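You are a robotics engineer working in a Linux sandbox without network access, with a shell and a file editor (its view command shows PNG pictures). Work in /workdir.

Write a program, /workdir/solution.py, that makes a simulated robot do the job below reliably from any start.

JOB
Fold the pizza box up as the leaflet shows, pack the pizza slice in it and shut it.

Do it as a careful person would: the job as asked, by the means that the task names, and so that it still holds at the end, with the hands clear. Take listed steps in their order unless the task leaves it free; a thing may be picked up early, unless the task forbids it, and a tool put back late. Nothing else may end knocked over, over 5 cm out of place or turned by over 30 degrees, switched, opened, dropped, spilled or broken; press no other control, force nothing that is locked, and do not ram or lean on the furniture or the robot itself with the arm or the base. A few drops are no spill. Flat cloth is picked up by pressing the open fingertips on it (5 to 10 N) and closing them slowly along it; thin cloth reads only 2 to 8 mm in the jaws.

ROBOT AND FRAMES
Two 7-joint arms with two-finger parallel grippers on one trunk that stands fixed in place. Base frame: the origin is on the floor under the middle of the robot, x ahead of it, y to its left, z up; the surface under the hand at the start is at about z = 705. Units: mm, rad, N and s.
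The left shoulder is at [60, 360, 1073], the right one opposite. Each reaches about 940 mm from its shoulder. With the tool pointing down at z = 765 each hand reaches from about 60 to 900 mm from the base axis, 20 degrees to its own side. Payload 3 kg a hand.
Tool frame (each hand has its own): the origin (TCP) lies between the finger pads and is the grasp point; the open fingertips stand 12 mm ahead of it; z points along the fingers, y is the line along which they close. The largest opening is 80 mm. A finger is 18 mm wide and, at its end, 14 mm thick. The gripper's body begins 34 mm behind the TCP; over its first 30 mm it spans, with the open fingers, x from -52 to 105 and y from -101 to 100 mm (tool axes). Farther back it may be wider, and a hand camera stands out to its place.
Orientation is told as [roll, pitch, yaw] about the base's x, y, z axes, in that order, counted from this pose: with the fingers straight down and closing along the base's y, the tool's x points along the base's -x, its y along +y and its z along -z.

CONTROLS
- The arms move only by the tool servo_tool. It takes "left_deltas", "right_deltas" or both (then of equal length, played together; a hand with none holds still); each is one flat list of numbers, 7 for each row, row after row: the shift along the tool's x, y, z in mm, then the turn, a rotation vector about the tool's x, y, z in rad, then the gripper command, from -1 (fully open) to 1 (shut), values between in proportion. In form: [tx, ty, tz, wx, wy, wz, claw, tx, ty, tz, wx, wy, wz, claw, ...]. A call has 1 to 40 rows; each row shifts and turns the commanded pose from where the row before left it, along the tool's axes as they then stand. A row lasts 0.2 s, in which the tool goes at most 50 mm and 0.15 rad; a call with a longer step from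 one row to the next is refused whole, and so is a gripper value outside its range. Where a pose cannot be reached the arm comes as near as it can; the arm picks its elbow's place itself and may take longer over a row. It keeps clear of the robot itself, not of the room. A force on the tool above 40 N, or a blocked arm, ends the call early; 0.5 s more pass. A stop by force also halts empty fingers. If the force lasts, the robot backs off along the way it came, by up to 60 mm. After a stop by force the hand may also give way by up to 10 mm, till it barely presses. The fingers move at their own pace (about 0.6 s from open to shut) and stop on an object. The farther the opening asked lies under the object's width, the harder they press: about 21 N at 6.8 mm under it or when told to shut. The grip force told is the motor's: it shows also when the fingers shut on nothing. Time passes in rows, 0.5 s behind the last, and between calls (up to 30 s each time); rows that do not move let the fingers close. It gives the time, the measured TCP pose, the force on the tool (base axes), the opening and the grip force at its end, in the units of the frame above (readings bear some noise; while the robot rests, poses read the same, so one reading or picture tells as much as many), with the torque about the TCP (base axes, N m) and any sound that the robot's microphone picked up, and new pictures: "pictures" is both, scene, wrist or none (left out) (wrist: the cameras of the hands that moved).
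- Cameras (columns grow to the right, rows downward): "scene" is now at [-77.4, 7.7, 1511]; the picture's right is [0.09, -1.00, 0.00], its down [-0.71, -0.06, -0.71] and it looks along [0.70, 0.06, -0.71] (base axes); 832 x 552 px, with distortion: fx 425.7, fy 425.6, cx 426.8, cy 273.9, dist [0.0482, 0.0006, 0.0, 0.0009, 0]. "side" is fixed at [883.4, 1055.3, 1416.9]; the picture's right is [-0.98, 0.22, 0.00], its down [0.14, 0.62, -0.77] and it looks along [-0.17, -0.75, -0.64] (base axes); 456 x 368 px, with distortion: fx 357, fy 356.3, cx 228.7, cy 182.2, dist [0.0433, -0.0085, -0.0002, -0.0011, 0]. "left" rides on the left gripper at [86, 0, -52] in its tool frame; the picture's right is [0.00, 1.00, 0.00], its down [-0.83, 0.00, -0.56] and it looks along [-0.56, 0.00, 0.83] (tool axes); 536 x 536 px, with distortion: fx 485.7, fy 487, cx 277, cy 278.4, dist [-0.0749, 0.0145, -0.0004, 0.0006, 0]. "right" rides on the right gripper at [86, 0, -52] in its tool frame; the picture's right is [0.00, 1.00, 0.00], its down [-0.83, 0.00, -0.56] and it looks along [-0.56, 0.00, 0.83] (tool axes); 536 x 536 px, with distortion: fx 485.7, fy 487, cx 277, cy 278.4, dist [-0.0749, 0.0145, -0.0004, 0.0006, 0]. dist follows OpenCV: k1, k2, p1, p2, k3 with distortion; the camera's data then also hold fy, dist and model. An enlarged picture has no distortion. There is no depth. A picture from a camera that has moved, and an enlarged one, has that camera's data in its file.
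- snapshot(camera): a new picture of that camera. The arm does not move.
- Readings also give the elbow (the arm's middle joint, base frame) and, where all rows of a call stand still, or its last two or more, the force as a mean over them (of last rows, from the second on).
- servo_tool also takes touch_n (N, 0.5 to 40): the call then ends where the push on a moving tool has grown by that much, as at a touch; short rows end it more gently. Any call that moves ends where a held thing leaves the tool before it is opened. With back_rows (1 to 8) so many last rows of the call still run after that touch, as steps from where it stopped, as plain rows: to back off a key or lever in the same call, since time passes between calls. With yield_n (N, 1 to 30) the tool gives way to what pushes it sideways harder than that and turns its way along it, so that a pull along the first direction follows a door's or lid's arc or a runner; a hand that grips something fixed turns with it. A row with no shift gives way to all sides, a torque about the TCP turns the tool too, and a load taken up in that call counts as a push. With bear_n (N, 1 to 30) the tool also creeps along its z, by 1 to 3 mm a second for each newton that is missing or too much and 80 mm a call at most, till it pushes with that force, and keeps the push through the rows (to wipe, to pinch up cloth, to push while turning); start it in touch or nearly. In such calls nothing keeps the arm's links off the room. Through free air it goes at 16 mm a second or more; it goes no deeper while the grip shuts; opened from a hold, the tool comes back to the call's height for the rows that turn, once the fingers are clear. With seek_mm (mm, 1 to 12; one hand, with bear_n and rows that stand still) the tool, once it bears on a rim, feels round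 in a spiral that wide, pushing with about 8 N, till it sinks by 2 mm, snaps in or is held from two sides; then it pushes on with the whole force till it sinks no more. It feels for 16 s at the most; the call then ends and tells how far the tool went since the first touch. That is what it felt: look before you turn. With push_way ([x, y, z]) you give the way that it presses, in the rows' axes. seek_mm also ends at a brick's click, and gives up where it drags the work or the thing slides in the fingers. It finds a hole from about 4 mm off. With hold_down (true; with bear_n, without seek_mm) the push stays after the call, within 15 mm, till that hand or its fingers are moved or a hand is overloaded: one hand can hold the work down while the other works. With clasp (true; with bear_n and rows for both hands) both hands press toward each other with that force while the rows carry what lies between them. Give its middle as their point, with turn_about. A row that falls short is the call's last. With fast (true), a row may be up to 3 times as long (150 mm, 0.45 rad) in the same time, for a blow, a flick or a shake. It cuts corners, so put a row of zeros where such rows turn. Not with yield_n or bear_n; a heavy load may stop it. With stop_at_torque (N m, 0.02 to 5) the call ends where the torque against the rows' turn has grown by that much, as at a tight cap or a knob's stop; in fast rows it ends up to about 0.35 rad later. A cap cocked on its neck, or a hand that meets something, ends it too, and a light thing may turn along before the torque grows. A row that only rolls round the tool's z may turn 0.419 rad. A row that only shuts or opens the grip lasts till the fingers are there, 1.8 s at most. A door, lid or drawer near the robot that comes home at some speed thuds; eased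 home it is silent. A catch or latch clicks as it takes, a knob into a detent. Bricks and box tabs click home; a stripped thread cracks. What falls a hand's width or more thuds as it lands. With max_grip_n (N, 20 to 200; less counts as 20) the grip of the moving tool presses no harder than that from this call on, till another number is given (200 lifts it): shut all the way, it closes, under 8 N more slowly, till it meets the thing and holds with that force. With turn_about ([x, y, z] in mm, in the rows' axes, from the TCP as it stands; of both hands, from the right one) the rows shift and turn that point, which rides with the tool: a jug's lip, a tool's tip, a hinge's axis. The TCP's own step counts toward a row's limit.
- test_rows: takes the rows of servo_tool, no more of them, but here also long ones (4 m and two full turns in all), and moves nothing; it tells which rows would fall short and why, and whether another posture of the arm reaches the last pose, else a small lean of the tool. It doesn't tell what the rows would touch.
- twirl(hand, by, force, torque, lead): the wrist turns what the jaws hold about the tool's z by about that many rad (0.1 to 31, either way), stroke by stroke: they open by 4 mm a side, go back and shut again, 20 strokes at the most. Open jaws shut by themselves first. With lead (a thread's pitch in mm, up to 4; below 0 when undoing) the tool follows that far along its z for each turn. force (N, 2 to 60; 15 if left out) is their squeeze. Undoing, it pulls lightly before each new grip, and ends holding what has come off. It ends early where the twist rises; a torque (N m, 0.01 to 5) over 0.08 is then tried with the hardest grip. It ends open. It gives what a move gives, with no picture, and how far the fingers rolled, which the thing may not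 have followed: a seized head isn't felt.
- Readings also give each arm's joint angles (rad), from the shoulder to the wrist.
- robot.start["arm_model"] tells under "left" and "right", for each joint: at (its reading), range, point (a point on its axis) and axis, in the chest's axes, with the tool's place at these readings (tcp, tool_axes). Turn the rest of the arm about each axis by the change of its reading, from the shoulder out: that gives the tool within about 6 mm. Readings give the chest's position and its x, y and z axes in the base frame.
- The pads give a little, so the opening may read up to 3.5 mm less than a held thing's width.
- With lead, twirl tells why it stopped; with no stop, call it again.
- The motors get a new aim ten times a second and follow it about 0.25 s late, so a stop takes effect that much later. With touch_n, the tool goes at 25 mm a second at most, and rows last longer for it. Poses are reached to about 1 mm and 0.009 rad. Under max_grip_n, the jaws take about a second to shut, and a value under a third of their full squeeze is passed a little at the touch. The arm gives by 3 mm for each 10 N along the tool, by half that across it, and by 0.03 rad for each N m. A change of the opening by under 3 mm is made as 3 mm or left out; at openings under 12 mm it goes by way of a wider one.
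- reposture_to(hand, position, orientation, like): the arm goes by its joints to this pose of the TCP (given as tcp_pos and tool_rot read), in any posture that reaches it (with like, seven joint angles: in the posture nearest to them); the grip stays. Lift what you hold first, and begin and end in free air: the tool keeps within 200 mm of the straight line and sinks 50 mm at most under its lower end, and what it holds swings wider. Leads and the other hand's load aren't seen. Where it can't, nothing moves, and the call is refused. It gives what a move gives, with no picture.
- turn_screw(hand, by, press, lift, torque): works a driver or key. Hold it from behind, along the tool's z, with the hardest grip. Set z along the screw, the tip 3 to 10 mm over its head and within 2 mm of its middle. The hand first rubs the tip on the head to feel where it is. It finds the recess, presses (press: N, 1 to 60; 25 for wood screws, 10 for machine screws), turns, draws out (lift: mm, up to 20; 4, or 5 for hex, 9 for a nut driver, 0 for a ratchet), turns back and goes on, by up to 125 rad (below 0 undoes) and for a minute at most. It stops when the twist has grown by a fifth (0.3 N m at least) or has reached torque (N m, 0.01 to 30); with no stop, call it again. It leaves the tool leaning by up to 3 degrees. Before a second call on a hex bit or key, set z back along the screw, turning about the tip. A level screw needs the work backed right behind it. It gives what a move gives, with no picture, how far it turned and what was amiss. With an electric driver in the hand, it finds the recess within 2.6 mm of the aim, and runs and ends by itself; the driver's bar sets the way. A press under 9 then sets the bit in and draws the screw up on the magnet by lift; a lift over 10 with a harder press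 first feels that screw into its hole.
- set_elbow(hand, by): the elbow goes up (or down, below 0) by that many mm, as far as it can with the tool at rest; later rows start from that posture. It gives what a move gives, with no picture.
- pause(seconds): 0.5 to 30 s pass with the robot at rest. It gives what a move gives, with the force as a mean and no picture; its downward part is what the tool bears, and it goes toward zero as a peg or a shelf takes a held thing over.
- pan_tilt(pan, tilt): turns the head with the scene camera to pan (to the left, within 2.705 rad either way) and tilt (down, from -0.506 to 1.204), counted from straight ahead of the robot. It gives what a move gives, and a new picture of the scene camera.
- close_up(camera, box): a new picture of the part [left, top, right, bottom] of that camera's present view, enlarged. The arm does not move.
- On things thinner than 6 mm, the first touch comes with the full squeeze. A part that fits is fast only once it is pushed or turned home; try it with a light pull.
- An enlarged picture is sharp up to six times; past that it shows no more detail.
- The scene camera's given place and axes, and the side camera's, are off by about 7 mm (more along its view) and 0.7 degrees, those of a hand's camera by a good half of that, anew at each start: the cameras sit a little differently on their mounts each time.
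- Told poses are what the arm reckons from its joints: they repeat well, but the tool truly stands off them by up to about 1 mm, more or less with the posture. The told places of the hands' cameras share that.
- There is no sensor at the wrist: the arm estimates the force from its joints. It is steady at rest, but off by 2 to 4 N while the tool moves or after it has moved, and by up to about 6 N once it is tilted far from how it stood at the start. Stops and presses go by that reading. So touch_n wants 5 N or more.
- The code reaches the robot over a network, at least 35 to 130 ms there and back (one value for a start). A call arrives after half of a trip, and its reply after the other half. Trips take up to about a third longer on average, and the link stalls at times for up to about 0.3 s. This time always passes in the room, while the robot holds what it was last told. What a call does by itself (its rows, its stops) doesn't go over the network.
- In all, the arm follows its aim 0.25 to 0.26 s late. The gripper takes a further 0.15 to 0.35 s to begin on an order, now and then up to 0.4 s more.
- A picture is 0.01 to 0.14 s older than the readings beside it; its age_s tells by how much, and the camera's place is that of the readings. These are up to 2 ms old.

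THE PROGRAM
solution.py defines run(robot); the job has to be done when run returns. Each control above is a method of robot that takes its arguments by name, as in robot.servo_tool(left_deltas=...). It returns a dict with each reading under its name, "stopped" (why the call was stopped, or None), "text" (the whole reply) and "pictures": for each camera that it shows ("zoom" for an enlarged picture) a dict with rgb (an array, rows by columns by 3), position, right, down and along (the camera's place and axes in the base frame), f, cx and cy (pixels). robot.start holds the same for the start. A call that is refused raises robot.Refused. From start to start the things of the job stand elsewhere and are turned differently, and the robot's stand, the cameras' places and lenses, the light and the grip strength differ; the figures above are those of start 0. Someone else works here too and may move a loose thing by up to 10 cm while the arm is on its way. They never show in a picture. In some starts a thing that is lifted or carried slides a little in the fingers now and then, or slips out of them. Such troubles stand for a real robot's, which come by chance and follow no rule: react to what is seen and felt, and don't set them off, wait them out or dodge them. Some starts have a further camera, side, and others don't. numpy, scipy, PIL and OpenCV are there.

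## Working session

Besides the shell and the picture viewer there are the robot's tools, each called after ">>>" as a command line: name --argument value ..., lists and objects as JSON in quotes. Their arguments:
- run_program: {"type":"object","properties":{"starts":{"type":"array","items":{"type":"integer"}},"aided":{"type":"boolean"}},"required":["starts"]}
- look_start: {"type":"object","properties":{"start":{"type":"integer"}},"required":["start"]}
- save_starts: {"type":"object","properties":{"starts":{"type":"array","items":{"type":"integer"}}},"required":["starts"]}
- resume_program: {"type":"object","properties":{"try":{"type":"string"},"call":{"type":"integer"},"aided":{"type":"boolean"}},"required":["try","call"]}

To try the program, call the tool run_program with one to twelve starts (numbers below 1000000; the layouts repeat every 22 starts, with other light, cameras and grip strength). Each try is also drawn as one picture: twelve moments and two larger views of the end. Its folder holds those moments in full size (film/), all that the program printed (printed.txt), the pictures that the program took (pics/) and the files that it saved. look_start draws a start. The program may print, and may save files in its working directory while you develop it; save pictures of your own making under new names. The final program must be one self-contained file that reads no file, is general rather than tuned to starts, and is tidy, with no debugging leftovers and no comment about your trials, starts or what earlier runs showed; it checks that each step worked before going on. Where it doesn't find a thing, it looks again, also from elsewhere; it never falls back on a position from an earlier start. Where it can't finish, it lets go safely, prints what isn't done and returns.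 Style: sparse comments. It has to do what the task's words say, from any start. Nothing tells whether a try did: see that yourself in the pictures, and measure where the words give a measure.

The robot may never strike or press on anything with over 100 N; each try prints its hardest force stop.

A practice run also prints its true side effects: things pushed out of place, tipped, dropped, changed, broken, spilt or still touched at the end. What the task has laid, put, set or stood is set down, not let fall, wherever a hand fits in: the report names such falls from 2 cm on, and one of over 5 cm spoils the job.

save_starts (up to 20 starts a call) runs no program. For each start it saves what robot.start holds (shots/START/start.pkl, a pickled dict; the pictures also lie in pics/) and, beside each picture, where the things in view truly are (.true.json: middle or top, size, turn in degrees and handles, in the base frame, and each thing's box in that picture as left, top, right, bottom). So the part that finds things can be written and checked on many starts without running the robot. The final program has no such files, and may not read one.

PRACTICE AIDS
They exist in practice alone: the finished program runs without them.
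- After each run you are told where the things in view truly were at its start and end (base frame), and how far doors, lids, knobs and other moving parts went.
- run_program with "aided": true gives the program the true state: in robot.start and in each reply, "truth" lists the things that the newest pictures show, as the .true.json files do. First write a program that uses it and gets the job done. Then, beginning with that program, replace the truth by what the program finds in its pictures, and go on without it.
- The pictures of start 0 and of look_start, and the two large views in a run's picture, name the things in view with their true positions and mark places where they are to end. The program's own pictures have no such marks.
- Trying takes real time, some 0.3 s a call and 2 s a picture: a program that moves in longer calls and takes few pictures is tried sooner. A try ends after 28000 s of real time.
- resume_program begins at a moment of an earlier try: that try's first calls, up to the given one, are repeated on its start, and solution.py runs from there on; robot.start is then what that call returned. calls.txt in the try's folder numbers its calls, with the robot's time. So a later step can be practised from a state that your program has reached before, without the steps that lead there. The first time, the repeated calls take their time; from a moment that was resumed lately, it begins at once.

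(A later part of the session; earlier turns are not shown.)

View /tmp/c.png

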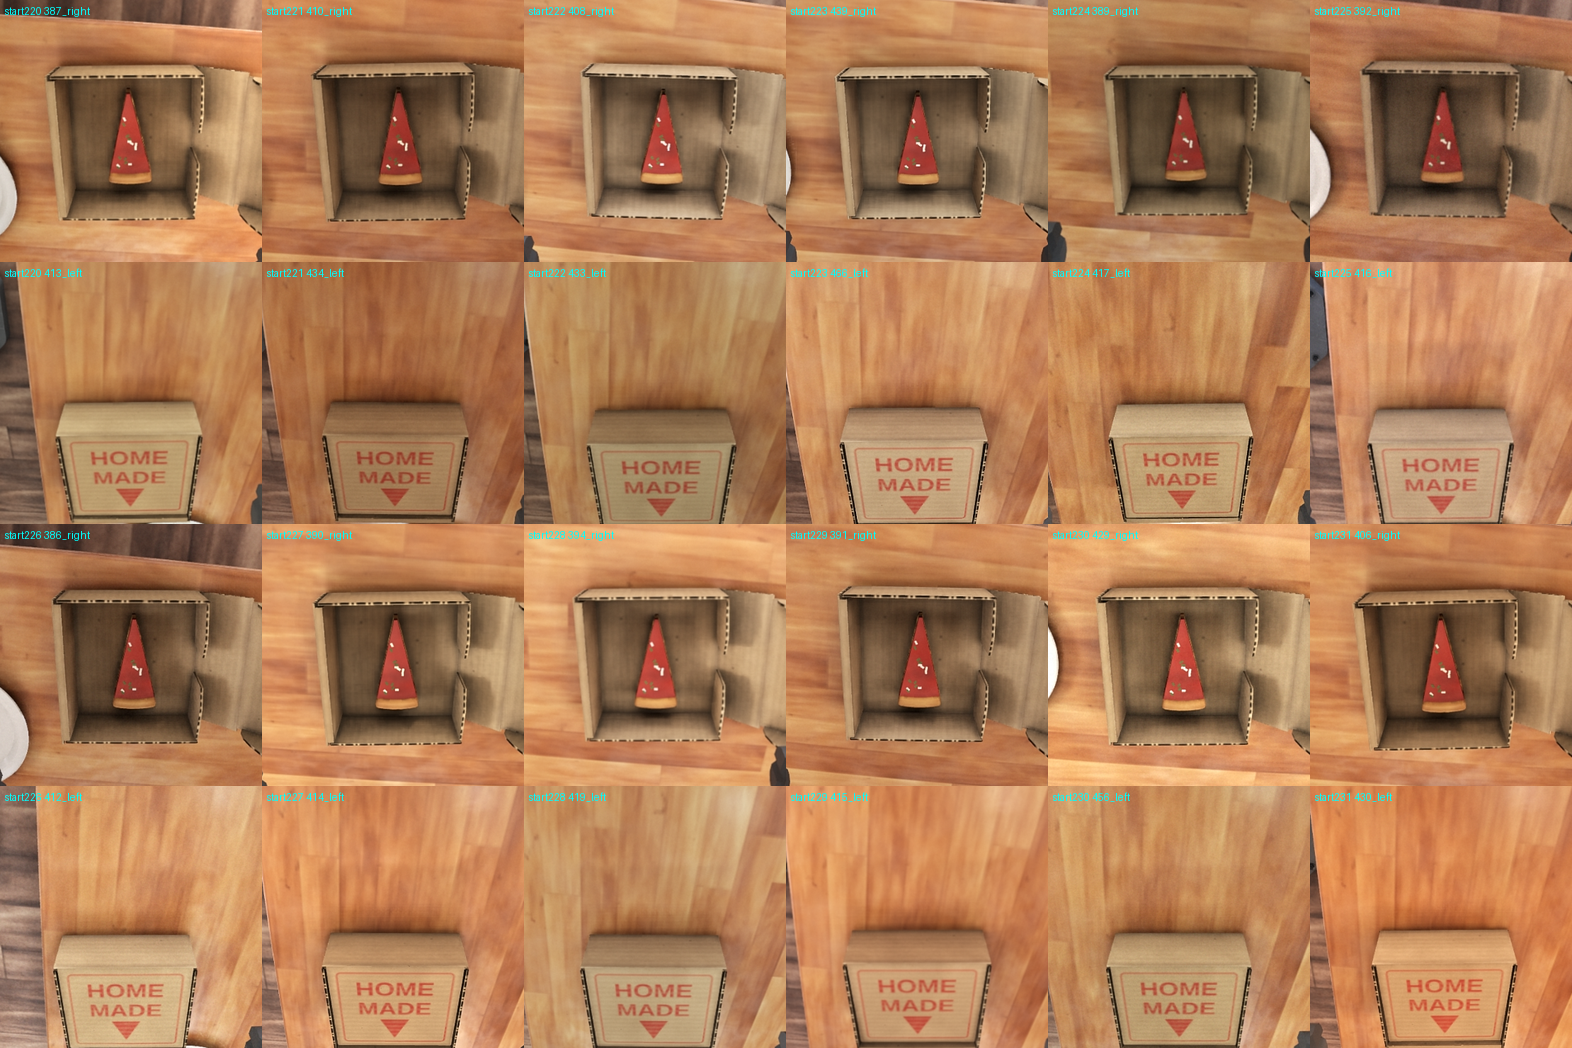

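```bash
cd /workdir; cp solution.py /workdir/solution_070.py; (cat src/dbg.py; echo "OPT.update(fix=False,trace=(9,10),last=10)") > src/t.py; src/mk t; sed -n '/^STEP 2/,/^STEP 3/p' runs/069_start210/trace.txt | cut -c1-200; grep -n "^2 " runs/069_start210/states.txt | cut -c1-200; head -c 1500 runs/069_start210/printed.txt
```

```text
STEP 2
55 106.8 serv swing<pry l tip -161.0,-34.4,87.7 F 1.3,0.5,0.7 g 0.0 30.7N @522.8,244.6,-11.1 
56 108.0 repo keep_elbow<swing @522.8,244.6,-11.1 
57 110.8 serv pry<stand_up l tip -155.8,-34.4,-1.6 F -0.9,-1.3,2.1 g 0.0 30.2N @523.0,244.8,-11.2 
58 112.0 serv pry<stand_up l tip -152.4,-34.6,-1.2 F -1.0,-0.8,1.8 g 0.0 30.3N @523.0,244.8,-11.2 
59 113.0 serv pry<stand_up l tip -151.6,-34.2,-2.1 F -1.4,-0.7,2.3 g 0.0 30.2N @523.0,244.8,-11.2 
60 113.8 serv pry<stand_up l tip -150.7,-34.6,-1.8 F -3.8,-1.9,2.1 g 0.0 30.6N @523.0,244.8,-11.2 
61 114.6 serv pry<stand_up l tip -150.7,-34.6,-1.7 F -9.5,-0.1,3.4 g 0.0 30.2N @523.0,244.8,-11.2 
62 115.4 serv pry<stand_up l tip -150.7,-34.6,-1.7 F -12.3,1.1,3.9 g 0.0 30.5N @523.0,244.8,-11.2 
63 122.8 serv pry<stand_up l tip -105.2,-34.1,52.5 F -1.1,-0.3,-0.2 g 0.0 30.3N @523.0,244.8,-11.1 
64 125.2 serv pry<stand_up l tip -164.6,-34.3,33.3 F 0.6,-1.0,0.6 g 0.0 29.9N @523.0,244.8,-11.2 
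65 128.9 serv swing<go l tip 0.7,228.9,267.7 F 0.1,-1.1,0.9 g 80.1 0.1N @523.0,244.8,-11.2 
66 129.9 repo keep_elbow<swing @523.0,244.8,-11.2 
67 131.5 repo keep_elbow<swing @523.0,244.8,-11.2 
68  snap view<view @523.0,244.8,-11.2 
  SEE near=-0/0 (-0.9,1.3,-0.0 q1.0)
69 134.3 serv free_hands<recover l tip 1.0,228.3,297.2 F -0.7,-0.5,1.7 g 80.1 0.1N r tip -0.2,-170.5,227.6 F -0.7,-0.2,-0.5 g 80.1 0.1N @522.8,244.4,-11.1 
70 135.6 serv swing<go r tip 0.5,-169.7,252.4 F -0.1,0.2,0.1 g 80.1 0.0N @522.8,244.4,-11.1 
71 136.8 serv swing<go r tip -0.6,-198.3,267.6 F -0.3,1.5,-0.8 g 80.1 0.1N @522.7,244.3,-11.2 
72 137.9 serv swing<go l tip 0.9,228.3,322.5 F -0.4,-1.1,1.4 g 80.1 0.0N @522.8,244.4,-11.1 
73 139.2 serv swing<go l tip -0.3,229.0,268.0 F -1.3,-1.3,1.3 g 80.1 0.1N @522.7,244.3,-11.2 
74 140.2 serv swing<go l tip 0.6,227.6,268.0 F -1.1,-0.5,1.0 g 80.1 0.0N @522.7,244.3,-11.2 
75  snap view<view @522.7,244.3,-11.2 
  SEE near=-0/0 (-0.7,1.3,-0.1 q1.0)
STEP 2
76 142.2 serv swing<press r tip 0.7,-168.0,138.9 F -1.5,0.5,0.6 g 80.1 0.0N @522.8,244.4,-11.1 
77 144.4 serv press<hold r tip 0.3,-168.0,7.0 F -0.3,-0.3,2.5 g 80.1 0.0N @522.8,244.4,-11.1 
78 146.6 serv bear<bear_down r tip 0.7,-167.8,5.0 F -2.8,-5.2,23.4 g 80.1 0.1N @522.8,244.5,-11.2 
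79 149.9 serv swing<pry l tip -159.9,-35.3,88.2 F -0.2,-1.6,1.0 g 0.0 26.9N @522.8,244.6,-11.1 
80 151.9 repo keep_elbow<swing @522.8,244.6,-11.1 
81 154.7 serv pry<stand_up l tip -155.8,-34.5,-1.2 F -0.6,0.1,0.1 g 0.0 27.2N @522.9,244.6,-11.2 
82 155.9 serv pry<stand_up l tip -152.5,-34.6,-0.4 F -1.1,-0.4,0.4 g 0.0 27.3N @522.9,244.6,-11.2 
83 156.9 serv pry<stand_up l tip -151.2,-34.1,-1.5 F -0.7,-0.5,0.6 g 0.0 26.6N @522.9,244.6,-11.2 
84 157.7 serv pry<stand_up l tip -150.6,-34.7,-1.2 F -4.2,1.2,1.0 g 0.0 26.6N @522.9,244.6,-11.2 
85 158.5 serv pry<stand_up l tip -150.6,-34.7,-1.1 F -9.8,0.9,1.5 g 0.0 26.7N @522.9,244.6,-11.2 
86 159.3 serv pry<stand_up l tip -150.6,-34.8,-1.1 F -13.1,2.5,5.0 g 0.0 27.1N @522.9,244.6,-11.2 
87 166.7 serv pry<stand_up l tip -105.0,-34.2,52.1 F -1.3,-0.7,0.3 g 0.0 27.0N @526.0,244.4,-11.7 
88 169.1 serv pry<stand_up l tip -164.8,-35.1,33.0 F 0.1,-1.5,2.6 g 0.0 26.5N @526.0,244.4,-11.7 
89 172.8 serv swing<go l tip 0.0,228.9,267.4 F -1.5,-0.4,0.9 g 80.1 0.0N @526.0,244.5,-11.7 
90 174.5 repo keep_elbow<swing @526.0,244.5,-11.7 
91  snap view<view @526.0,244.5,-11.7 
  SEE near=-0/1 (-0.8,1.0,-0.2 q1.0)
92 177.3 serv free_hands<recover l tip -4.8,228.1,296.7 F 0.4,0.4,0.5 g 80.1 0.0N r tip -1.0,-168.4,228.0 F 0.6,-0.4,-1.0 g 80.1 0.0N @525.0,244.3,-11.7 
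93 178.5 serv swing<go r tip -0.9,-168.9,252.6 F -1.3,-0.4,0.8 g 80.1 0.1N @525.0,244.3,-11.7 
94 179.9 serv swing<go r tip -0.1,-197.8,268.0 F 0.3,1.2,-0.2 g 80.1 0.3N @525.0,244.3,-11.7 
95 181.1 serv swing<go l tip -5.1,227.7,322.3 F -1.0,-0.4,1.3 g 80.1 0.2N @525.0,244.3,-11.7 
96 182.5 serv swing<go l tip -0.3,228.2,267.6 F -0.7,-0.2,2.0 g 80.1 0.0N @525.0,244.3,-11.7 
97 183.5 serv swing<go l tip 0.7,228.0,268.0 F -1.0,-0.2,1.7 g 80.1 0.1N @525.0,244.3,-11.7 
98  snap view<view @525.0,244.3,-11.7 
  SEE near=2/1 (-0.9,1.2,-0.1 q1.0)
STEP 2
99 185.5 serv swing<press r tip -0.3,-168.4,138.0 F -0.7,-0.4,-1.4 g 80.1 0.1N @525.0,244.3,-11.7 
100 187.7 serv press<hold r tip -0.3,-168.9,6.8 F -0.7,-0.4,-0.6 g 80.1 0.0N @525.0,244.3,-11.7 
101 189.9 serv bear<bear_down r tip -0.1,-169.0,4.7 F -3.5,-8.6,24.5 g 80.1 0.0N @525.0,244.5,-11.7 
102 192.5 serv swing<pry l tip -160.8,-34.4,87.8 F -0.8,-0.7,1.3 g 0.0 30.3N @525.0,244.4,-11.7 
103 193.7 repo keep_elbow<swing @525.0,244.4,-11.7 
104 196.5 serv pry<stand_up l tip -155.2,-34.6,-1.7 F -1.1,-1.0,2.2 g 0.0 30.3N @525.0,244.5,-11.7 
105 197.7 serv pry<stand_up l tip -152.9,-34.5,-1.2 F -3.5,-0.4,1.9 g 0.0 29.9N @525.0,244.5,-11.7 
106 198.7 serv pry<stand_up l tip -152.9,-34.6,-1.2 F -8.9,-0.3,5.0 g 0.0 30.6N @525.0,244.5,-11.7 
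107 199.7 serv pry<stand_up l tip -152.8,-34.7,-1.1 F -11.4,0.6,5.3 g 0.0 30.2N @525.0,244.5,-11.7 
108 200.7 serv pry<stand_up l tip -152.7,-34.7,-1.1 F -17.9,0.5,6.2 g 0.0 29.7N @525.0,244.5,-11.7 
109 203.1 serv pry<stand_up l tip -152.8,-34.6,1.1 F -0.9,-0.8,0.8 g 0.0 30.1N @525.0,244.5,-11.7 
110 203.9 serv pry<stand_up l tip -152.8,-34.6,1.2 F -3.2,-1.8,0.2 g 0.0 30.2N @525.0,244.5,-11.7 
111 204.7 serv pry<stand_up l tip -152.7,-34.6,1.3 F -9.4,0.3,1.6 g 0.0 29.8N @525.0,244.5,-11.7 
112 205.5 serv pry<stand_up l tip -152.6,-34.6,1.3 F -12.1,1.2,2.2 g 0.0 30.3N @525.0,244.5,-11.7 
113 207.5 serv pry<stand_up l tip -152.5,-34.0,2.2 F -1.1,0.6,0.2 g 0.0 30.4N @525.0,244.5,-11.7 
114 208.3 serv pry<stand_up l tip -151.2,-34.4,1.7 F -5.2,2.2,10.4 g 0.0 30.4N @525.0,244.5,-11.7 
115 209.1 serv pry<stand_up l tip -149.8,-34.2,2.1 F -1.1,0.1,1.1 g 0.0 30.5N @525.0,244.5,-11.7 
116 209.9 serv pry<stand_up l tip -148.2,-35.0,2.3 F -1.0,0.6,0.5 g 0.0 30.3N @525.0,244.5,-11.7 
117 210.7 serv pry<stand_up l tip -147.4,-34.6,2.1 F -0.6,0.5,0.6 g 0.0 30.5N @525.0,244.5,-11.7 
118 211.5 serv pry<stand_up l tip -146.9,-34.4,2.0 F -4.4,1.1,3.4 g 0.0 30.3N @525.0,244.5,-11.7 
119 212.3 serv pry<stand_up l tip -146.2,-33.8,2.0 F -6.6,2.9,2.2 g 0.0 29.8N @526.1,244.2,-12.0 
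120 213.1 serv pry<stand_up l tip -145.2,-33.4,2.0 F -9.9,3.3,2.5 g 0.0 30.1N @526.8,244.2,-12.1 
121 213.9 serv pry<stand_up l tip -145.1,-33.3,1.9 F -14.6,6.0,6.7 g 0.0 30.2N @526.8,244.2,-12.1 
122 221.3 serv pry<stand_up l tip -100.3,-34.4,56.2 F -4.2,0.2,0.8 g 0.0 30.4N near=75 @529.6,243.6,-12.6 
123 223.8 serv pry<stand_up l tip -164.3,-33.5,33.1 F 0.3,-1.0,0.5 g 0.0 29.5N near=36 @529.6,243.6,-12.6 
124 226.8 serv swing<go l tip 1.0,228.7,268.8 F -0.9,-1.1,0.8 g 80.1 0.1N @529.6,243.5,-12.7 
125  snap view<view @529.6,243.5,-12.7 
  SEE near=34/36 (-0.8,1.7,0.1 q1.0)
126 230.0 serv swing<push l tip -164.9,-34.6,77.3 F -1.2,-1.0,0.3 g 0.0 27.1N @529.6,243.6,-12.6 
127 231.8 serv push<stand_up l tip -156.5,-35.1,18.2 F -1.2,-1.1,2.4 g 0.0 26.2N @529.6,243.7,-12.7 
128 239.0 serv push<stand_up l tip -58.0,-34.6,33.0 F -6.8,0.6,2.3 g 0.0 27.2N near=136 @529.6,243.7,-12.7 
129 242.6 serv bear<push l tip -53.6,-34.8,25.9 F 2.7,2.0,21.0 g 0.0 26.5N near=146 near_front=-19 near_back=-20 @529.6,243.7,-12.7 
130 249.2 paus pause<push near=148 near_front=-26 near_back=-27 @529.6,243.7,-12.7 
131 252.8 serv push<stand_up l tip -136.6,-35.4,36.1 F -0.2,-1.1,0.3 g 0.0 26.3N near=87 near_front=-11 near_back=-12 @529.6,243.7,-12.7 
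132 254.2 serv swing<go l tip -135.9,-34.7,131.7 F -0.9,-1.1,1.1 g 0.0 26.6N @529.6,243.6,-12.6 
133 256.8 serv swing<go l tip -0.2,227.4,268.3 F -1.1,-0.7,0.9 g 80.1 0.1N @529.6,243.7,-12.7 
134  snap view<view @529.6,243.7,-12.7 
  SEE  (-0.9,1.3,-0.0 q1.0)
STEP 3
3:2 54 103.9 {'pose': array([522.20790124, 245.7974782 , -11.31940832]), 'mounts': {'left': array([-1.19272741, -3.08113771, -1.07102649, -0.29300804,  0.34414416,       -0.25656334]), 'right': array(
4:2 75 140.2 {'pose': array([522.28489587, 245.71613803, -11.29135374]), 'mounts': {'left': array([-1.19272741, -3.08113771, -1.07102649, -0.29300804,  0.34414416,       -0.25656334]), 'right': array(
5:2 98 183.5 {'pose': array([524.33866839, 245.60258136, -11.82979215]), 'mounts': {'left': array([-1.19272741, -3.08113771, -1.07102649, -0.29300804,  0.34414416,       -0.25656334]), 'right': array(
[0] edge 387 plate [564. -74.] [565.0, -74.0, 714.0] [1] cal -0.7,1.4,0.1 at [522. 246. -11.] W(-0.9,1.0,-0.2) [2] near=-0/0 (-0.9,1.3,-0.0 q1.0)   the panel has stayed at -0 degrees
near=-0/0 (-0.7,1.3,-0.1 q1.0) [2] near=-0/1 (-0.8,1.0,-0.2 q1.0)   the panel has stayed at -0 degrees
near=2/1 (-0.9,1.2,-0.1 q1.0) [2] near=34/36 (-0.8,1.7,0.1 q1.0)  (-0.9,1.3,-0.0 q1.0) [3] far=34/34 (-0.3,1.4,-0.2 q1.0)  (-0.8,1.6,-0.1 q0.9) [4] [5] [6] [7] [8]  (-1.5,1.5,0.3 q1.0) top=34/31 (-2.4,-0.1,0.2 q1.0)  (-1.5,0.4,-0.3 q0.9) [9] [10]  (-0.4,0.7,-0.1 q1.0) W(-0.4,1.1,0.0)  (-0.4,0.9,0.1 q1.0)  (-0.4,3.4,0.0 q1.0) W(-0.3,2.7,-0.1) [11] near_wing=34/36 (-0.6,3.0,-0.1 q1.0) near_wing=96/96 (-0.0,3.3,-0.0 q0.9) [12] far_wing=34/36 (0.2,3.0,-0.0 q0.9) far_wing=96/96 (-0.1,3.0,0.0 q0.9) [13] flap=34/37 (-3.7,2.3,-0.5 q1.0) flap=69/67 (-3.4,4.0,-0.1 q1.0) [14]  (-0.9,0.5,0.0 q1.0) W(-0.2,3.2,-0.1) back=17/16 (-2.3,2.0,0.2 q0.9) back=36/34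 (-2.3,2.1,0.1 q0.8) [15]  (-1.3,0.4,0.5 q1.0) W(-0.3,0.9,-0.2)  (-1.1,0.2,0.4 q1.0) [16] W(-0.3,1.8,-0.0) lid=92/94 (0.1,1.9,0.0 q1.0) The box is folded, packed and shut.
```

>>> run_program --starts '[222,223]' --aided true

```text
start 222: the program ran to its end; ended at 509 s after 211 calls; force stops 0; side effects: slice box lid is still touched; picture: runs/071_start222/film.png
truly, at the start (base frame, mm): pizza box middle [626.0, 179.0, 706.0], turned 21.0 degrees; pizza slice middle [673.0, -182.0, 726.0], turned -92.0 degrees; pizza box inside top [625.0, 180.0, 708.0], turned 21.0 degrees; pizza box back wall middle [589.0, 276.0, 706.0], turned to -0.0 degrees (shut 90.0, open 0.0); pizza box right back ear middle [689.0, 310.0, 706.0], turned to 0.0 degrees (shut 90.0, open 0.0); pizza box lid middle [554.0, 368.0, 706.0], turned to 0.0 degrees (shut 90.0, open 0.0); pizza box right lid wing middle [641.0, 405.0, 706.0], turned to 0.0 degrees (shut 90.0, open 0.0); pizza box left back ear middle [491.0, 235.0, 706.0], turned to 0.0 degrees (shut 90.0, open 0.0); pizza box right side middle [725.0, 217.0, 706.0], turned to -0.0 degrees (shut 90.0, open 0.0); pizza plate middle [677.0, -182.0, 714.0], turned -92.0 degrees; pizza box left lid wing middle [465.0, 338.0, 706.0], turned to 0.0 degrees (shut 90.0, open 0.0); pizza box left side middle [526.0, 141.0, 706.0], turned to -0.0 degrees (shut 90.0, open 0.0); pizza box lid flap middle [521.0, 456.0, 706.0], turned to 0.0 degrees (shut 90.0, open 0.0); pizza box front wall middle [663.0, 82.0, 706.0], turned to -0.0 degrees (shut 90.0, open 0.0); pizza box right front ear middle [760.0, 123.0, 706.0], turned to -0.0 degrees (shut 90.0, open 0.0); pizza box wall top middle [674.0, 51.0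, 706.0], turned to -0.0 degrees (shut 90.0, open 0.0)
truly, at the end (base frame, mm): pizza box middle [583.0, 81.0, 707.0], turned 5.0 degrees; pizza slice middle [673.0, -182.0, 726.0], turned -92.0 degrees; pizza box inside top [583.0, 83.0, 708.0], turned 5.0 degrees; pizza box back wall middle [574.0, 185.0, 706.0], turned to -0.0 degrees (shut 90.0, open 0.0); pizza box lid middle [565.0, 283.0, 706.0], turned to 0.0 degrees (shut 90.0, open 0.0); pizza box right back ear middle [624.0, 157.0, 736.0], turned to 87.5 degrees (shut 90.0, open 0.0); pizza box left back ear middle [529.0, 149.0, 736.0], turned to 86.9 degrees (shut 90.0, open 0.0); pizza box right lid wing middle [659.0, 294.0, 707.0], turned to 0.1 degrees (shut 90.0, open 0.0); pizza box left lid wing middle [471.0, 278.0, 707.0], turned to 0.1 degrees (shut 90.0, open 0.0); pizza box lid flap middle [557.0, 376.0, 707.0], turned to 0.0 degrees (shut 90.0, open 0.0); pizza box right side middle [660.0, 88.0, 736.0], turned to 89.2 degrees (shut 90.0, open 0.0); pizza box left side middle [506.0, 74.0, 736.0], turned to 89.2 degrees (shut 90.0, open 0.0); pizza box inner wall middle [589.0, 14.0, 737.0], turned to 92.8 degrees (shut 90.0, open 0.0); pizza box front wall middle [590.0, 7.0, 736.0], turned to 89.5 degrees (shut 90.0, open 0.0); pizza box wall top middle [589.0, 10.0, 766.0], turned to 86.5 degrees (shut 90.0, open 0.0); pizza box right front ear middle [637.0, 15.0, 736.0], turned to 89.6 degrees (shut 90.0, open 0.0)
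truly, parts that move: pizza box back wall turns from 90 (shut) to 0 (open) degrees: -0 at the start, -3.3 to 1.2 on the way, -0 at the end; pizza box right back ear turns from 90 (shut) to 0 (open) degrees: 0 at the start, -27.8 to 148.1 on the way, 87.5 at the end; pizza box lid turns from 90 (shut) to 0 (open) degrees: 0 at the start, 0 to 2.4 on the way, 0 at the end; pizza box right lid wing turns from 90 (shut) to 0 (open) degrees: 0 at the start, 0 to 0.1 on the way, 0.1 at the end; pizza box left back ear turns from 90 (shut) to 0 (open) degrees: 0 at the start, -28.8 to 147.2 on the way, 86.9 at the end; pizza box right side turns from 90 (shut) to 0 (open) degrees: -0 at the start, -0 to 148.4 on the way, 89.2 at the end; pizza box left lid wing turns from 90 (shut) to 0 (open) degrees: 0 at the start, 0 to 0.1 on the way, 0.1 at the end; pizza box left side turns from 90 (shut) to 0 (open) degrees: -0 at the start, -0 to 148.7 on the way, 89.2 at the end
[0] edge 433 plate [ 676. -179.] [677.0, -182.0, 714.0] [1] cal 1.3,1.2,0.8 at [555. 179.   2.] W(1.3,0.6,0.8) [2] near=34/37 (1.1,0.6,1.0 q1.0)  (1.2,0.3,0.6 q1.0) [3] far=34/38 (1.2,0.4,0.7 q1.0)  (1.1,0.8,0.6 q0.9) [4] [5] [6] [7] [8]  (-0.4,0.9,0.9 q1.0) top=34/35 (-0.6,0.7,0.7 q1.0)  (-0.3,0.8,0.6 q0.9) [9] [10]  (1.7,-0.0,0.8 q1.0) W(1.6,-0.1,0.8)  (1.6,0.2,0.7 q1.0)  (3.5,2.2,0.7 q1.0) W(3.3,1.5,0.7) The box is folded, packed and shut.

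start 223: the program ran to its end; ended at 626 s after 264 calls; force stops 0; side effects: slice box lid is still touched; picture: runs/071_start223/film.png
truly, at the start (base frame, mm): pizza box middle [635.0, 185.0, 706.0], turned -18.0 degrees; pizza slice middle [632.0, -128.0, 726.0], turned -89.0 degrees; pizza box inside top [636.0, 186.0, 708.0], turned -18.0 degrees; pizza plate middle [637.0, -128.0, 714.0], turned -89.0 degrees; pizza box inner wall middle [584.0, 23.0, 706.0], turned to -0.0 degrees (shut 90.0, open 0.0); pizza box left back ear middle [565.0, 312.0, 706.0], turned to 0.0 degrees (shut 90.0, open 0.0); pizza box back wall middle [667.0, 283.0, 706.0], turned to -0.0 degrees (shut 90.0, open 0.0); pizza box left lid wing middle [608.0, 409.0, 706.0], turned to 0.0 degrees (shut 90.0, open 0.0); pizza box lid middle [697.0, 377.0, 706.0], turned to 0.0 degrees (shut 90.0, open 0.0); pizza box left side middle [534.0, 217.0, 706.0], turned to -0.0 degrees (shut 90.0, open 0.0); pizza box wall top middle [594.0, 54.0, 706.0], turned to -0.0 degrees (shut 90.0, open 0.0); pizza box right back ear middle [767.0, 248.0, 706.0], turned to 0.0 degrees (shut 90.0, open 0.0); pizza box right lid wing middle [788.0, 352.0, 706.0], turned to 0.0 degrees (shut 90.0, open 0.0); pizza box lid flap middle [725.0, 467.0, 706.0], turned to 0.0 degrees (shut 90.0, open 0.0); pizza box front wall middle [604.0, 86.0, 706.0], turned to -0.0 degrees (shut 90.0, open 0.0); pizza box right side middle [736.0, 152.0, 706.0], turned to -0.0 degrees (shut 90.0, open 0.0)
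truly, at the end (base frame, mm): pizza box middle [581.0, 102.0, 709.0], turned 5.0 degrees; pizza slice middle [632.0, -128.0, 726.0], turned -89.0 degrees; pizza box inside top [581.0, 104.0, 710.0], turned 5.0 degrees; pizza box back wall middle [572.0, 205.0, 709.0], turned to -6.6 degrees (shut 90.0, open 0.0); pizza box lid middle [564.0, 303.0, 706.0], turned to 4.7 degrees (shut 90.0, open 0.0); pizza box right back ear middle [622.0, 177.0, 741.0], turned to 86.4 degrees (shut 90.0, open 0.0); pizza box left back ear middle [528.0, 169.0, 741.0], turned to 87.2 degrees (shut 90.0, open 0.0); pizza box right lid wing middle [658.0, 315.0, 707.0], turned to 0.2 degrees (shut 90.0, open 0.0); pizza box left lid wing middle [470.0, 299.0, 707.0], turned to 0.2 degrees (shut 90.0, open 0.0); pizza box lid flap middle [556.0, 397.0, 707.0], turned to 0.7 degrees (shut 90.0, open 0.0); pizza box left side middle [504.0, 94.0, 739.0], turned to 89.1 degrees (shut 90.0, open 0.0); pizza box inner wall middle [587.0, 34.0, 737.0], turned to 95.9 degrees (shut 90.0, open 0.0); pizza box front wall middle [587.0, 27.0, 736.0], turned to 89.6 degrees (shut 90.0, open 0.0); pizza box wall top middle [587.0, 29.0, 766.0], turned to 83.3 degrees (shut 90.0, open 0.0); pizza box left front ear middle [540.0, 26.0, 737.0], turned to 89.6 degrees (shut 90.0, open 0.0); pizza plate middle [637.0, -128.0, 714.0], turned -89.0 degrees
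truly, parts that move: pizza box inner wall turns from 90 (shut) to 0 (open) degrees: -0 at the start, -0 to 144.4 on the way, 95.9 at the end; pizza box left back ear turns from 90 (shut) to 0 (open) degrees: 0 at the start, -27.7 to 148.1 on the way, 87.2 at the end; pizza box back wall turns from 90 (shut) to 0 (open) degrees: -0 at the start, -21.5 to 1.2 on the way, -6.6 at the end; pizza box left lid wing turns from 90 (shut) to 0 (open) degrees: 0 at the start, 0 to 0.2 on the way, 0.2 at the end; pizza box lid turns from 90 (shut) to 0 (open) degrees: 0 at the start, 0 to 15.4 on the way, 4.7 at the end; pizza box left side turns from 90 (shut) to 0 (open) degrees: -0 at the start, -0.5 to 147.9 on the way, 89.1 at the end; pizza box wall top turns from 90 (shut) to 0 (open) degrees: -0 at the start, -1.3 to 86.7 on the way, 83.3 at the end; pizza box right back ear turns from 90 (shut) to 0 (open) degrees: 0 at the start, -27.8 to 146.9 on the way, 86.4 at the end
[0] edge 433 plate [ 636. -129.] [637.0, -128.0, 714.0] [1] cal 0.3,1.0,-0.4 at [539. 199.  -4.] W(0.2,0.8,-0.5) [2] near=34/36 (-0.8,1.2,0.0 q0.9)  (0.2,1.4,-0.5 q1.0) [3] far=34/35 (0.4,1.4,-0.6 q0.9)  (-0.0,1.8,-0.4 q0.9) [4] [5] [6] [7] [8]  (-0.5,0.1,-0.3 q1.0) top=34/35 (-1.2,0.6,-0.4 q1.0)  (-0.6,1.4,-0.6 q0.9) [9]   the tabs do not click into the slots
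 (0.9,0.8,-0.3 q0.9) [9] [10]  (0.2,0.6,-0.4 q0.9) W(0.4,0.7,-0.4)  (0.5,0.2,-0.4 q1.0)  (-1.0,1.6,-0.4 q1.0) W(-0.8,1.9,-0.5) The box is folded, packed and shut.
```

```bash
cd /workdir; src/mk; sed -n '/^STEP 8/,/^STEP 10/p' runs/071_start223/trace.txt | sed 's/ serv / /; s/@.*[0-9] //' | cut -c1-170
```

```text
STEP 8
132 335.0 bear<bear_down l tip 0.3,160.3,6.9 F -2.9,-3.1,20.7 g 79.8 0.0N 
133 337.0 swing<go r tip -79.8,-98.5,290.2 F -0.8,1.5,-0.1 g 80.1 0.1N 
134  snap view<view 
  SEE  (-0.5,0.1,-0.3 q1.0)
135 339.3 swing<pry r tip 0.1,-223.5,87.2 F 0.0,1.1,0.4 g 39.8 0.0N 
136 342.1 pry<stand_up r tip -0.5,-219.1,1.2 F -5.1,-4.1,12.0 g 0.0 25.2N 
137 343.6 pry<stand_up r tip -0.0,-216.1,1.2 F -0.2,-1.7,3.1 g 0.0 25.6N 
138 344.4 pry<stand_up r tip -0.5,-214.7,1.3 F -0.4,-2.0,2.9 g 0.0 25.2N 
139 345.1 pry<stand_up r tip 0.2,-212.7,1.4 F -0.3,-0.3,2.4 g 0.0 25.0N 
140 345.9 pry<stand_up r tip 0.1,-211.6,1.4 F -0.4,-1.6,1.7 g 0.0 24.4N 
141 346.6 pry<stand_up r tip 0.1,-210.3,1.2 F -0.3,-2.1,1.9 g 0.0 24.8N 
142 347.4 pry<stand_up r tip 0.1,-210.2,1.2 F -0.7,-4.2,2.6 g 0.0 24.5N 
143 348.2 pry<stand_up r tip 0.0,-210.0,1.2 F -1.5,-8.2,4.0 g 0.0 24.9N 
144 348.9 pry<stand_up r tip 0.1,-209.9,1.3 F -1.9,-10.6,4.6 g 0.0 24.8N 
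145 349.7 pry<stand_up r tip 0.3,-209.3,1.4 F -2.5,-12.5,5.7 g 0.0 24.6N 
146 358.3 pry<stand_up r tip 0.4,-174.4,53.9 F -0.5,-5.7,7.1 g 0.0 24.9N inner=44 back=-1 top=22 
147 360.2 pry<stand_up r tip 0.6,-162.8,57.2 F 0.1,-3.0,3.9 g 0.0 25.0N inner=58 
148 362.6 pry<stand_up r tip 0.2,-228.3,31.3 F 0.7,0.2,0.1 g 0.0 25.0N inner=26 top=9 
149 364.9 swing<go r tip -79.5,-98.9,290.3 F 0.0,1.2,-0.6 g 79.8 0.0N 
150  snap view<view 
  SEE top=34/35 (-1.2,0.6,-0.4 q1.0)
151 367.5 swing<push r tip -0.4,-229.7,76.8 F -0.4,-1.1,-1.0 g 39.5 0.0N 
152 369.3 push<stand_up r tip -0.2,-220.7,17.2 F -0.5,0.9,0.6 g 0.0 29.5N 
153 376.4 push<stand_up r tip -0.3,-118.9,31.2 F -1.9,-2.5,0.8 g 0.0 29.6N inner=123 top=21 front=3 
154 385.0 paus pause<push 
155 388.4 push<stand_up r tip -0.0,-200.6,41.3 F 0.2,1.2,0.5 g 0.0 29.7N inner=73 top=10 front=1 
156 391.3 swing<go r tip -78.9,-99.0,289.3 F -0.4,0.5,1.1 g 80.1 0.1N 
157  snap view<view 
  SEE  (-0.6,1.4,-0.6 q0.9)
158 393.4 swing<pinch r tip 0.3,-146.9,96.8 F -1.1,1.2,-1.0 g 59.9 0.3N 
159 397.7 pinch<raise_front r tip 0.2,-147.4,41.8 F -0.1,0.1,-0.7 g 2.8 37.8N inner=71 
160 398.9 pinch<raise_front r tip 0.2,-147.6,41.9 F -3.6,0.7,-0.7 g 2.8 19.9N 
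161 406.2 raise_front<g r tip -0.0,-58.1,103.0 F -2.3,-2.7,2.6 g 3.1 19.7N inner=17 top=5 front=90 near_front=90 far_front=90 far=87 
162 414.8 paus pause<raise_front 
163 416.4 raise_front<g r tip 0.5,-97.4,91.3 F -1.6,-0.6,2.9 g 2.8 18.5N inner=50 top=9 front=54 near_front=86 far_front=86 
164 418.5 let_go<raise_front r tip 0.4,-97.4,130.9 F -0.2,0.6,-0.1 g 39.8 0.1N front=51 
STEP 9
165 421.0 swing<roll_inner r tip 0.4,-164.9,123.3 F -0.9,-0.2,-0.3 g 44.8 0.0N 
166 422.4 roll_inner<g r tip 0.6,-149.8,71.3 F -0.9,-0.9,-0.2 g 44.8 0.1N 
167 425.0 roll_inner<g r tip 0.5,-108.2,55.6 F -0.4,-1.2,1.7 g 45.1 0.9N top=13 inner=76 front=58 
168 426.5 roll_inner<g r tip -0.0,-84.8,57.7 F -1.6,-2.4,0.7 g 45.1 0.2N inner=72 front=76 near_front=88 far_front=88 
169 428.3 roll_inner<g r tip 0.1,-64.3,61.0 F 0.5,-1.2,-0.5 g 45.1 0.6N inner=68 front=85 
170 430.4 roll_inner<g r tip -0.4,-57.9,59.4 F 0.3,0.1,0.4 g 44.8 0.1N inner=82 front=87 
171 431.6 roll_inner<g r tip -0.8,-56.4,54.2 F -0.2,-0.6,2.0 g 44.8 0.1N inner=95 top=16 
172 434.6 bear<roll_inner r tip -0.3,-55.8,30.2 F -0.4,2.3,1.3 g 45.1 0.3N inner=117 top=18 near_front=90 
173 437.6 bear<roll_inner r tip -0.3,-54.0,21.2 F -3.1,0.3,15.4 g 45.4 1.4N front=90 far_front=90 
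174 438.4 roll_inner<g r tip -0.3,-54.8,21.8 F 1.1,4.3,-0.5 g 45.4 2.3N 
175 440.8 roll_inner<g r tip -2.0,-63.5,20.8 F 0.5,17.1,-1.8 g 39.8 36.2N inner=133 top=9 lid=11 back=-15 
176 442.2 roll_inner<g r tip -2.0,-63.9,20.8 F 1.1,16.5,-1.5 g 39.2 34.1N 
177 445.6 roll_inner<g r tip -0.9,-62.6,21.2 F -3.7,-2.2,-3.2 g 38.6 32.1N inner=135 top=6 
178 448.9 roll_inner<g r tip -0.7,-62.6,21.3 F -2.6,-2.0,-2.8 g 38.4 31.2N inner=138 top=4 lid=12 back=-17 
179 452.8 roll_inner<g r tip -0.4,-62.8,20.7 F -2.8,-1.1,-2.3 g 37.5 36.2N inner=141 top=2 lid=14 back=-20 near=89 far=89 
180 456.2 roll_inner<g r tip -0.7,-62.9,21.0 F -4.0,-0.6,-2.8 g 37.5 35.3N inner=143 top=-0 
181 459.6 roll_inner<g r tip -0.6,-62.9,21.4 F -3.9,3.1,-3.6 g 37.5 35.3N 
182 461.4 seat<roll_inner r tip -1.7,-67.0,21.5 F -0.1,19.7,-7.8 g 37.2 34.4N 
183 465.8 bear<seat r tip -0.7,-67.6,20.2 F -7.5,7.8,24.1 g 36.1 30.0N top=2 
184 466.6 seat<roll_inner r tip -0.3,-67.9,20.3 F -1.6,13.7,7.8 g 34.4 32.3N top=6 back=-22 
185 468.1 roll_inner<g r tip 1.7,-74.3,20.6 F -4.5,-6.0,11.3 g 14.6 35.1N inner=130 top=40 lid=2 back=-3 
186 471.4 roll_inner<g r tip 2.1,-76.7,18.8 F -2.0,-0.1,7.5 g 9.0 37.9N inner=120 top=60 lid=4 back=-6 
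187 474.1 seat<roll_inner r tip 1.8,-76.3,19.1 F 2.2,1.6,6.3 g 10.6 2.0N top=57 
188 478.3 bear<seat r tip 2.6,-75.7,18.0 F -3.6,-4.3,25.9 g 11.5 5.5N inner=109 top=69 
189 479.6 seat<roll_inner r tip 2.0,-76.5,18.9 F 1.0,0.5,8.4 g 14.6 0.3N inner=113 top=63 back=-8 
190 480.9 roll_inner<g r tip 0.6,-74.8,18.6 F 0.6,-8.9,7.2 g 9.0 38.7N inner=116 lid=1 back=-1 
191 482.7 seat<roll_inner r tip -0.2,-74.5,18.9 F -0.6,-5.7,6.9 g 11.8 6.1N top=61 lid=6 back=-8 
192 486.9 bear<seat r tip 0.5,-73.5,18.7 F -4.8,-9.7,25.1 g 12.6 10.0N inner=113 top=63 back=-6 
193 488.2 seat<roll_inner r tip -0.1,-73.0,19.1 F 0.3,-0.9,6.6 g 15.1 0.4N top=61 
194 489.6 roll_inner<g r tip 0.1,-73.7,18.9 F -2.0,-9.3,6.3 g 9.0 38.3N inner=118 lid=0 back=-0 
195 492.1 seat<roll_inner r tip -0.8,-73.8,19.1 F -0.1,-3.2,4.0 g 10.9 6.1N inner=120 top=58 lid=5 back=-6 
196 496.2 bear<seat r tip 0.0,-72.6,18.6 F -7.5,-10.9,26.4 g 11.8 9.9N inner=113 top=64 back=-5 
197 497.5 seat<roll_inner r tip -0.3,-71.9,18.6 F -0.7,-3.1,7.8 g 13.4 0.5N 
198 499.4 roll_inner<g r tip -0.8,-73.2,18.9 F 0.3,-5.7,4.5 g 9.0 38.3N inner=118 top=61 lid=0 back=-1 
199 501.2 seat<roll_inner r tip -1.0,-73.0,19.4 F -1.1,-2.1,4.5 g 11.5 4.3N inner=120 top=57 lid=5 back=-7 
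200 505.4 bear<seat r tip -0.2,-72.3,18.5 F -6.4,-9.1,25.8 g 12.0 11.5N inner=112 top=66 
201 506.7 seat<roll_inner r tip -0.4,-71.4,18.8 F -1.4,-0.5,8.8 g 14.3 0.6N top=63 lid=3 back=-4 
202 508.1 roll_inner<g r tip -0.5,-72.9,18.5 F -0.5,-5.1,5.9 g 9.0 38.0N inner=116 lid=1 back=-2 
203 509.9 seat<roll_inner r tip -0.5,-72.7,18.9 F -0.7,-0.4,3.2 g 10.9 3.3N inner=118 top=60 lid=4 back=-6 
204 514.0 bear<seat r tip 0.1,-71.8,18.2 F -5.6,-8.0,25.9 g 12.3 7.5N inner=110 top=67 
205 515.3 seat<roll_inner r tip -0.1,-71.7,18.4 F -0.1,-1.7,9.6 g 14.0 0.4N top=65 
206 519.1 roll_inner<g r tip 0.4,-38.7,86.7 F -0.9,0.3,-1.3 g 80.1 0.0N inner=81 front=64 lid=14 top=34 near_front=87 far_front=87 back=1 
207 521.7 free_hands<recover l tip 0.5,160.4,231.1 F -1.4,0.6,-0.5 g 79.8 0.1N r tip 0.2,-38.8,237.7 F 0.4,-0.3,0.1 g 80.1 0.0N front=52 back=-6 lid=5 
208 522.9 swing<go r tip -0.2,-39.1,262.8 F -0.4,-0.0,-0.3 g 80.1 0.0N 
209 526.4 swing<go r tip 0.8,-198.2,268.1 F -0.7,1.1,-0.8 g 80.1 0.1N 
210 527.5 repo keep_elbow<swing 
211 529.1 repo keep_elbow<swing 
212 530.2 swing<go l tip 1.1,159.7,255.7 F -1.1,1.5,-0.6 g 79.8 0.0N 
213 532.0 swing<go l tip 0.5,228.4,268.1 F -0.9,-1.0,3.5 g 79.8 0.1N 
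214 533.0 swing<go l tip -0.8,227.8,268.0 F -0.5,-0.4,4.2 g 79.8 0.1N 
215  snap view<view 
  SEE  (0.9,0.8,-0.3 q0.9)
STEP 9
216 536.9 swing<press l tip -0.8,160.6,139.9 F -1.8,-1.1,-0.9 g 79.8 0.1N 
217 539.1 press<hold l tip -1.0,160.5,7.7 F -0.5,1.3,0.5 g 79.8 0.1N 
218 541.3 bear<bear_down l tip -0.4,160.6,6.5 F -4.5,0.0,21.4 g 79.5 0.0N 
219 544.9 swing<roll_inner r tip 0.8,-163.5,124.2 F -1.1,-0.2,-1.1 g 45.1 0.0N 
220 546.1 roll_inner<g r tip 0.7,-148.5,72.4 F -0.4,-0.5,-0.6 g 45.1 0.2N 
221 548.6 roll_inner<g r tip 0.7,-105.5,56.2 F -1.2,-0.7,-0.1 g 45.1 0.1N 
222 550.2 roll_inner<g r tip 1.0,-83.1,59.2 F -0.4,-1.0,-0.4 g 45.1 0.1N front=63 far=87 near=87 
223 551.8 roll_inner<g r tip 1.2,-62.9,61.4 F -2.1,-2.1,-0.1 g 45.1 0.5N front=88 far_front=89 near_front=89 
224 553.4 roll_inner<g r tip 1.1,-56.9,59.6 F -0.5,-1.3,-0.8 g 45.1 0.2N front=86 back=-4 
225 554.6 roll_inner<g r tip 0.9,-54.6,55.0 F -1.3,-0.5,-0.3 g 45.1 0.4N inner=87 top=36 
226 557.6 bear<roll_inner r tip 1.0,-55.0,21.3 F -1.2,-0.6,0.9 g 45.4 1.2N inner=98 front=89 top=41 
227 560.6 bear<roll_inner r tip 1.6,-53.6,20.1 F -4.9,-4.2,15.4 g 46.2 5.3N inner=95 
228 561.4 roll_inner<g r tip 1.2,-55.2,20.2 F -0.2,-0.1,-0.2 g 45.1 0.6N top=43 
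229 563.8 roll_inner<g r tip 0.5,-65.6,23.0 F 0.6,0.2,-0.1 g 18.2 1.8N inner=120 top=47 
230 565.7 roll_inner<g r tip 0.3,-70.3,22.1 F -0.4,-4.0,0.4 g 9.0 37.7N top=58 lid=3 
231 567.5 seat<roll_inner r tip -0.3,-69.8,22.4 F 0.5,3.2,0.3 g 13.2 0.8N top=54 
232 571.6 bear<seat r tip 0.6,-67.7,18.3 F -7.3,-4.3,24.7 g 14.6 6.1N inner=108 top=66 
233 572.9 seat<roll_inner r tip 0.5,-68.1,18.8 F -2.5,0.5,10.1 g 17.6 0.3N inner=111 top=61 back=-6 
234 574.3 roll_inner<g r tip 0.4,-70.1,18.8 F 2.5,2.0,2.4 g 9.0 37.6N inner=118 top=62 back=-3 
235 576.1 seat<roll_inner r tip -0.5,-71.5,18.7 F 0.5,6.3,2.3 g 10.9 2.1N back=-6 
236 580.3 bear<seat r tip 0.3,-70.0,16.7 F -5.5,-1.1,26.6 g 10.9 2.3N inner=99 top=81 !heard: click, click
237 581.6 seat<roll_inner r tip -0.3,-70.9,16.9 F -1.2,4.7,11.7 g 13.7 0.1N lid=5 
238 583.4 seat<roll_inner r tip -0.5,-72.0,17.1 F -0.9,2.9,3.7 g 14.0 0.3N back=-8 
239 587.6 bear<seat r tip 0.5,-68.7,16.0 F -6.8,-0.9,26.1 g 13.7 0.1N inner=94 top=87 lid=1 back=-2 near=89 far=89 
240 588.9 seat<roll_inner r tip 0.1,-70.9,16.4 F -2.3,4.0,11.1 g 16.8 0.1N lid=5 back=-7 
241 591.5 let_go<roll_inner r tip -0.4,-73.3,81.8 F -0.8,1.5,-0.9 g 23.8 0.2N 
242 592.7 swing<roll_inner r tip 0.8,-73.3,106.6 F -0.1,1.1,0.7 g 23.8 0.1N 
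243 594.1 swing<roll_inner r tip -1.0,-90.3,120.3 F -0.0,0.5,-0.1 g 29.7 0.1N 
244 595.7 repo keep_elbow<swing 
STEP 10
```

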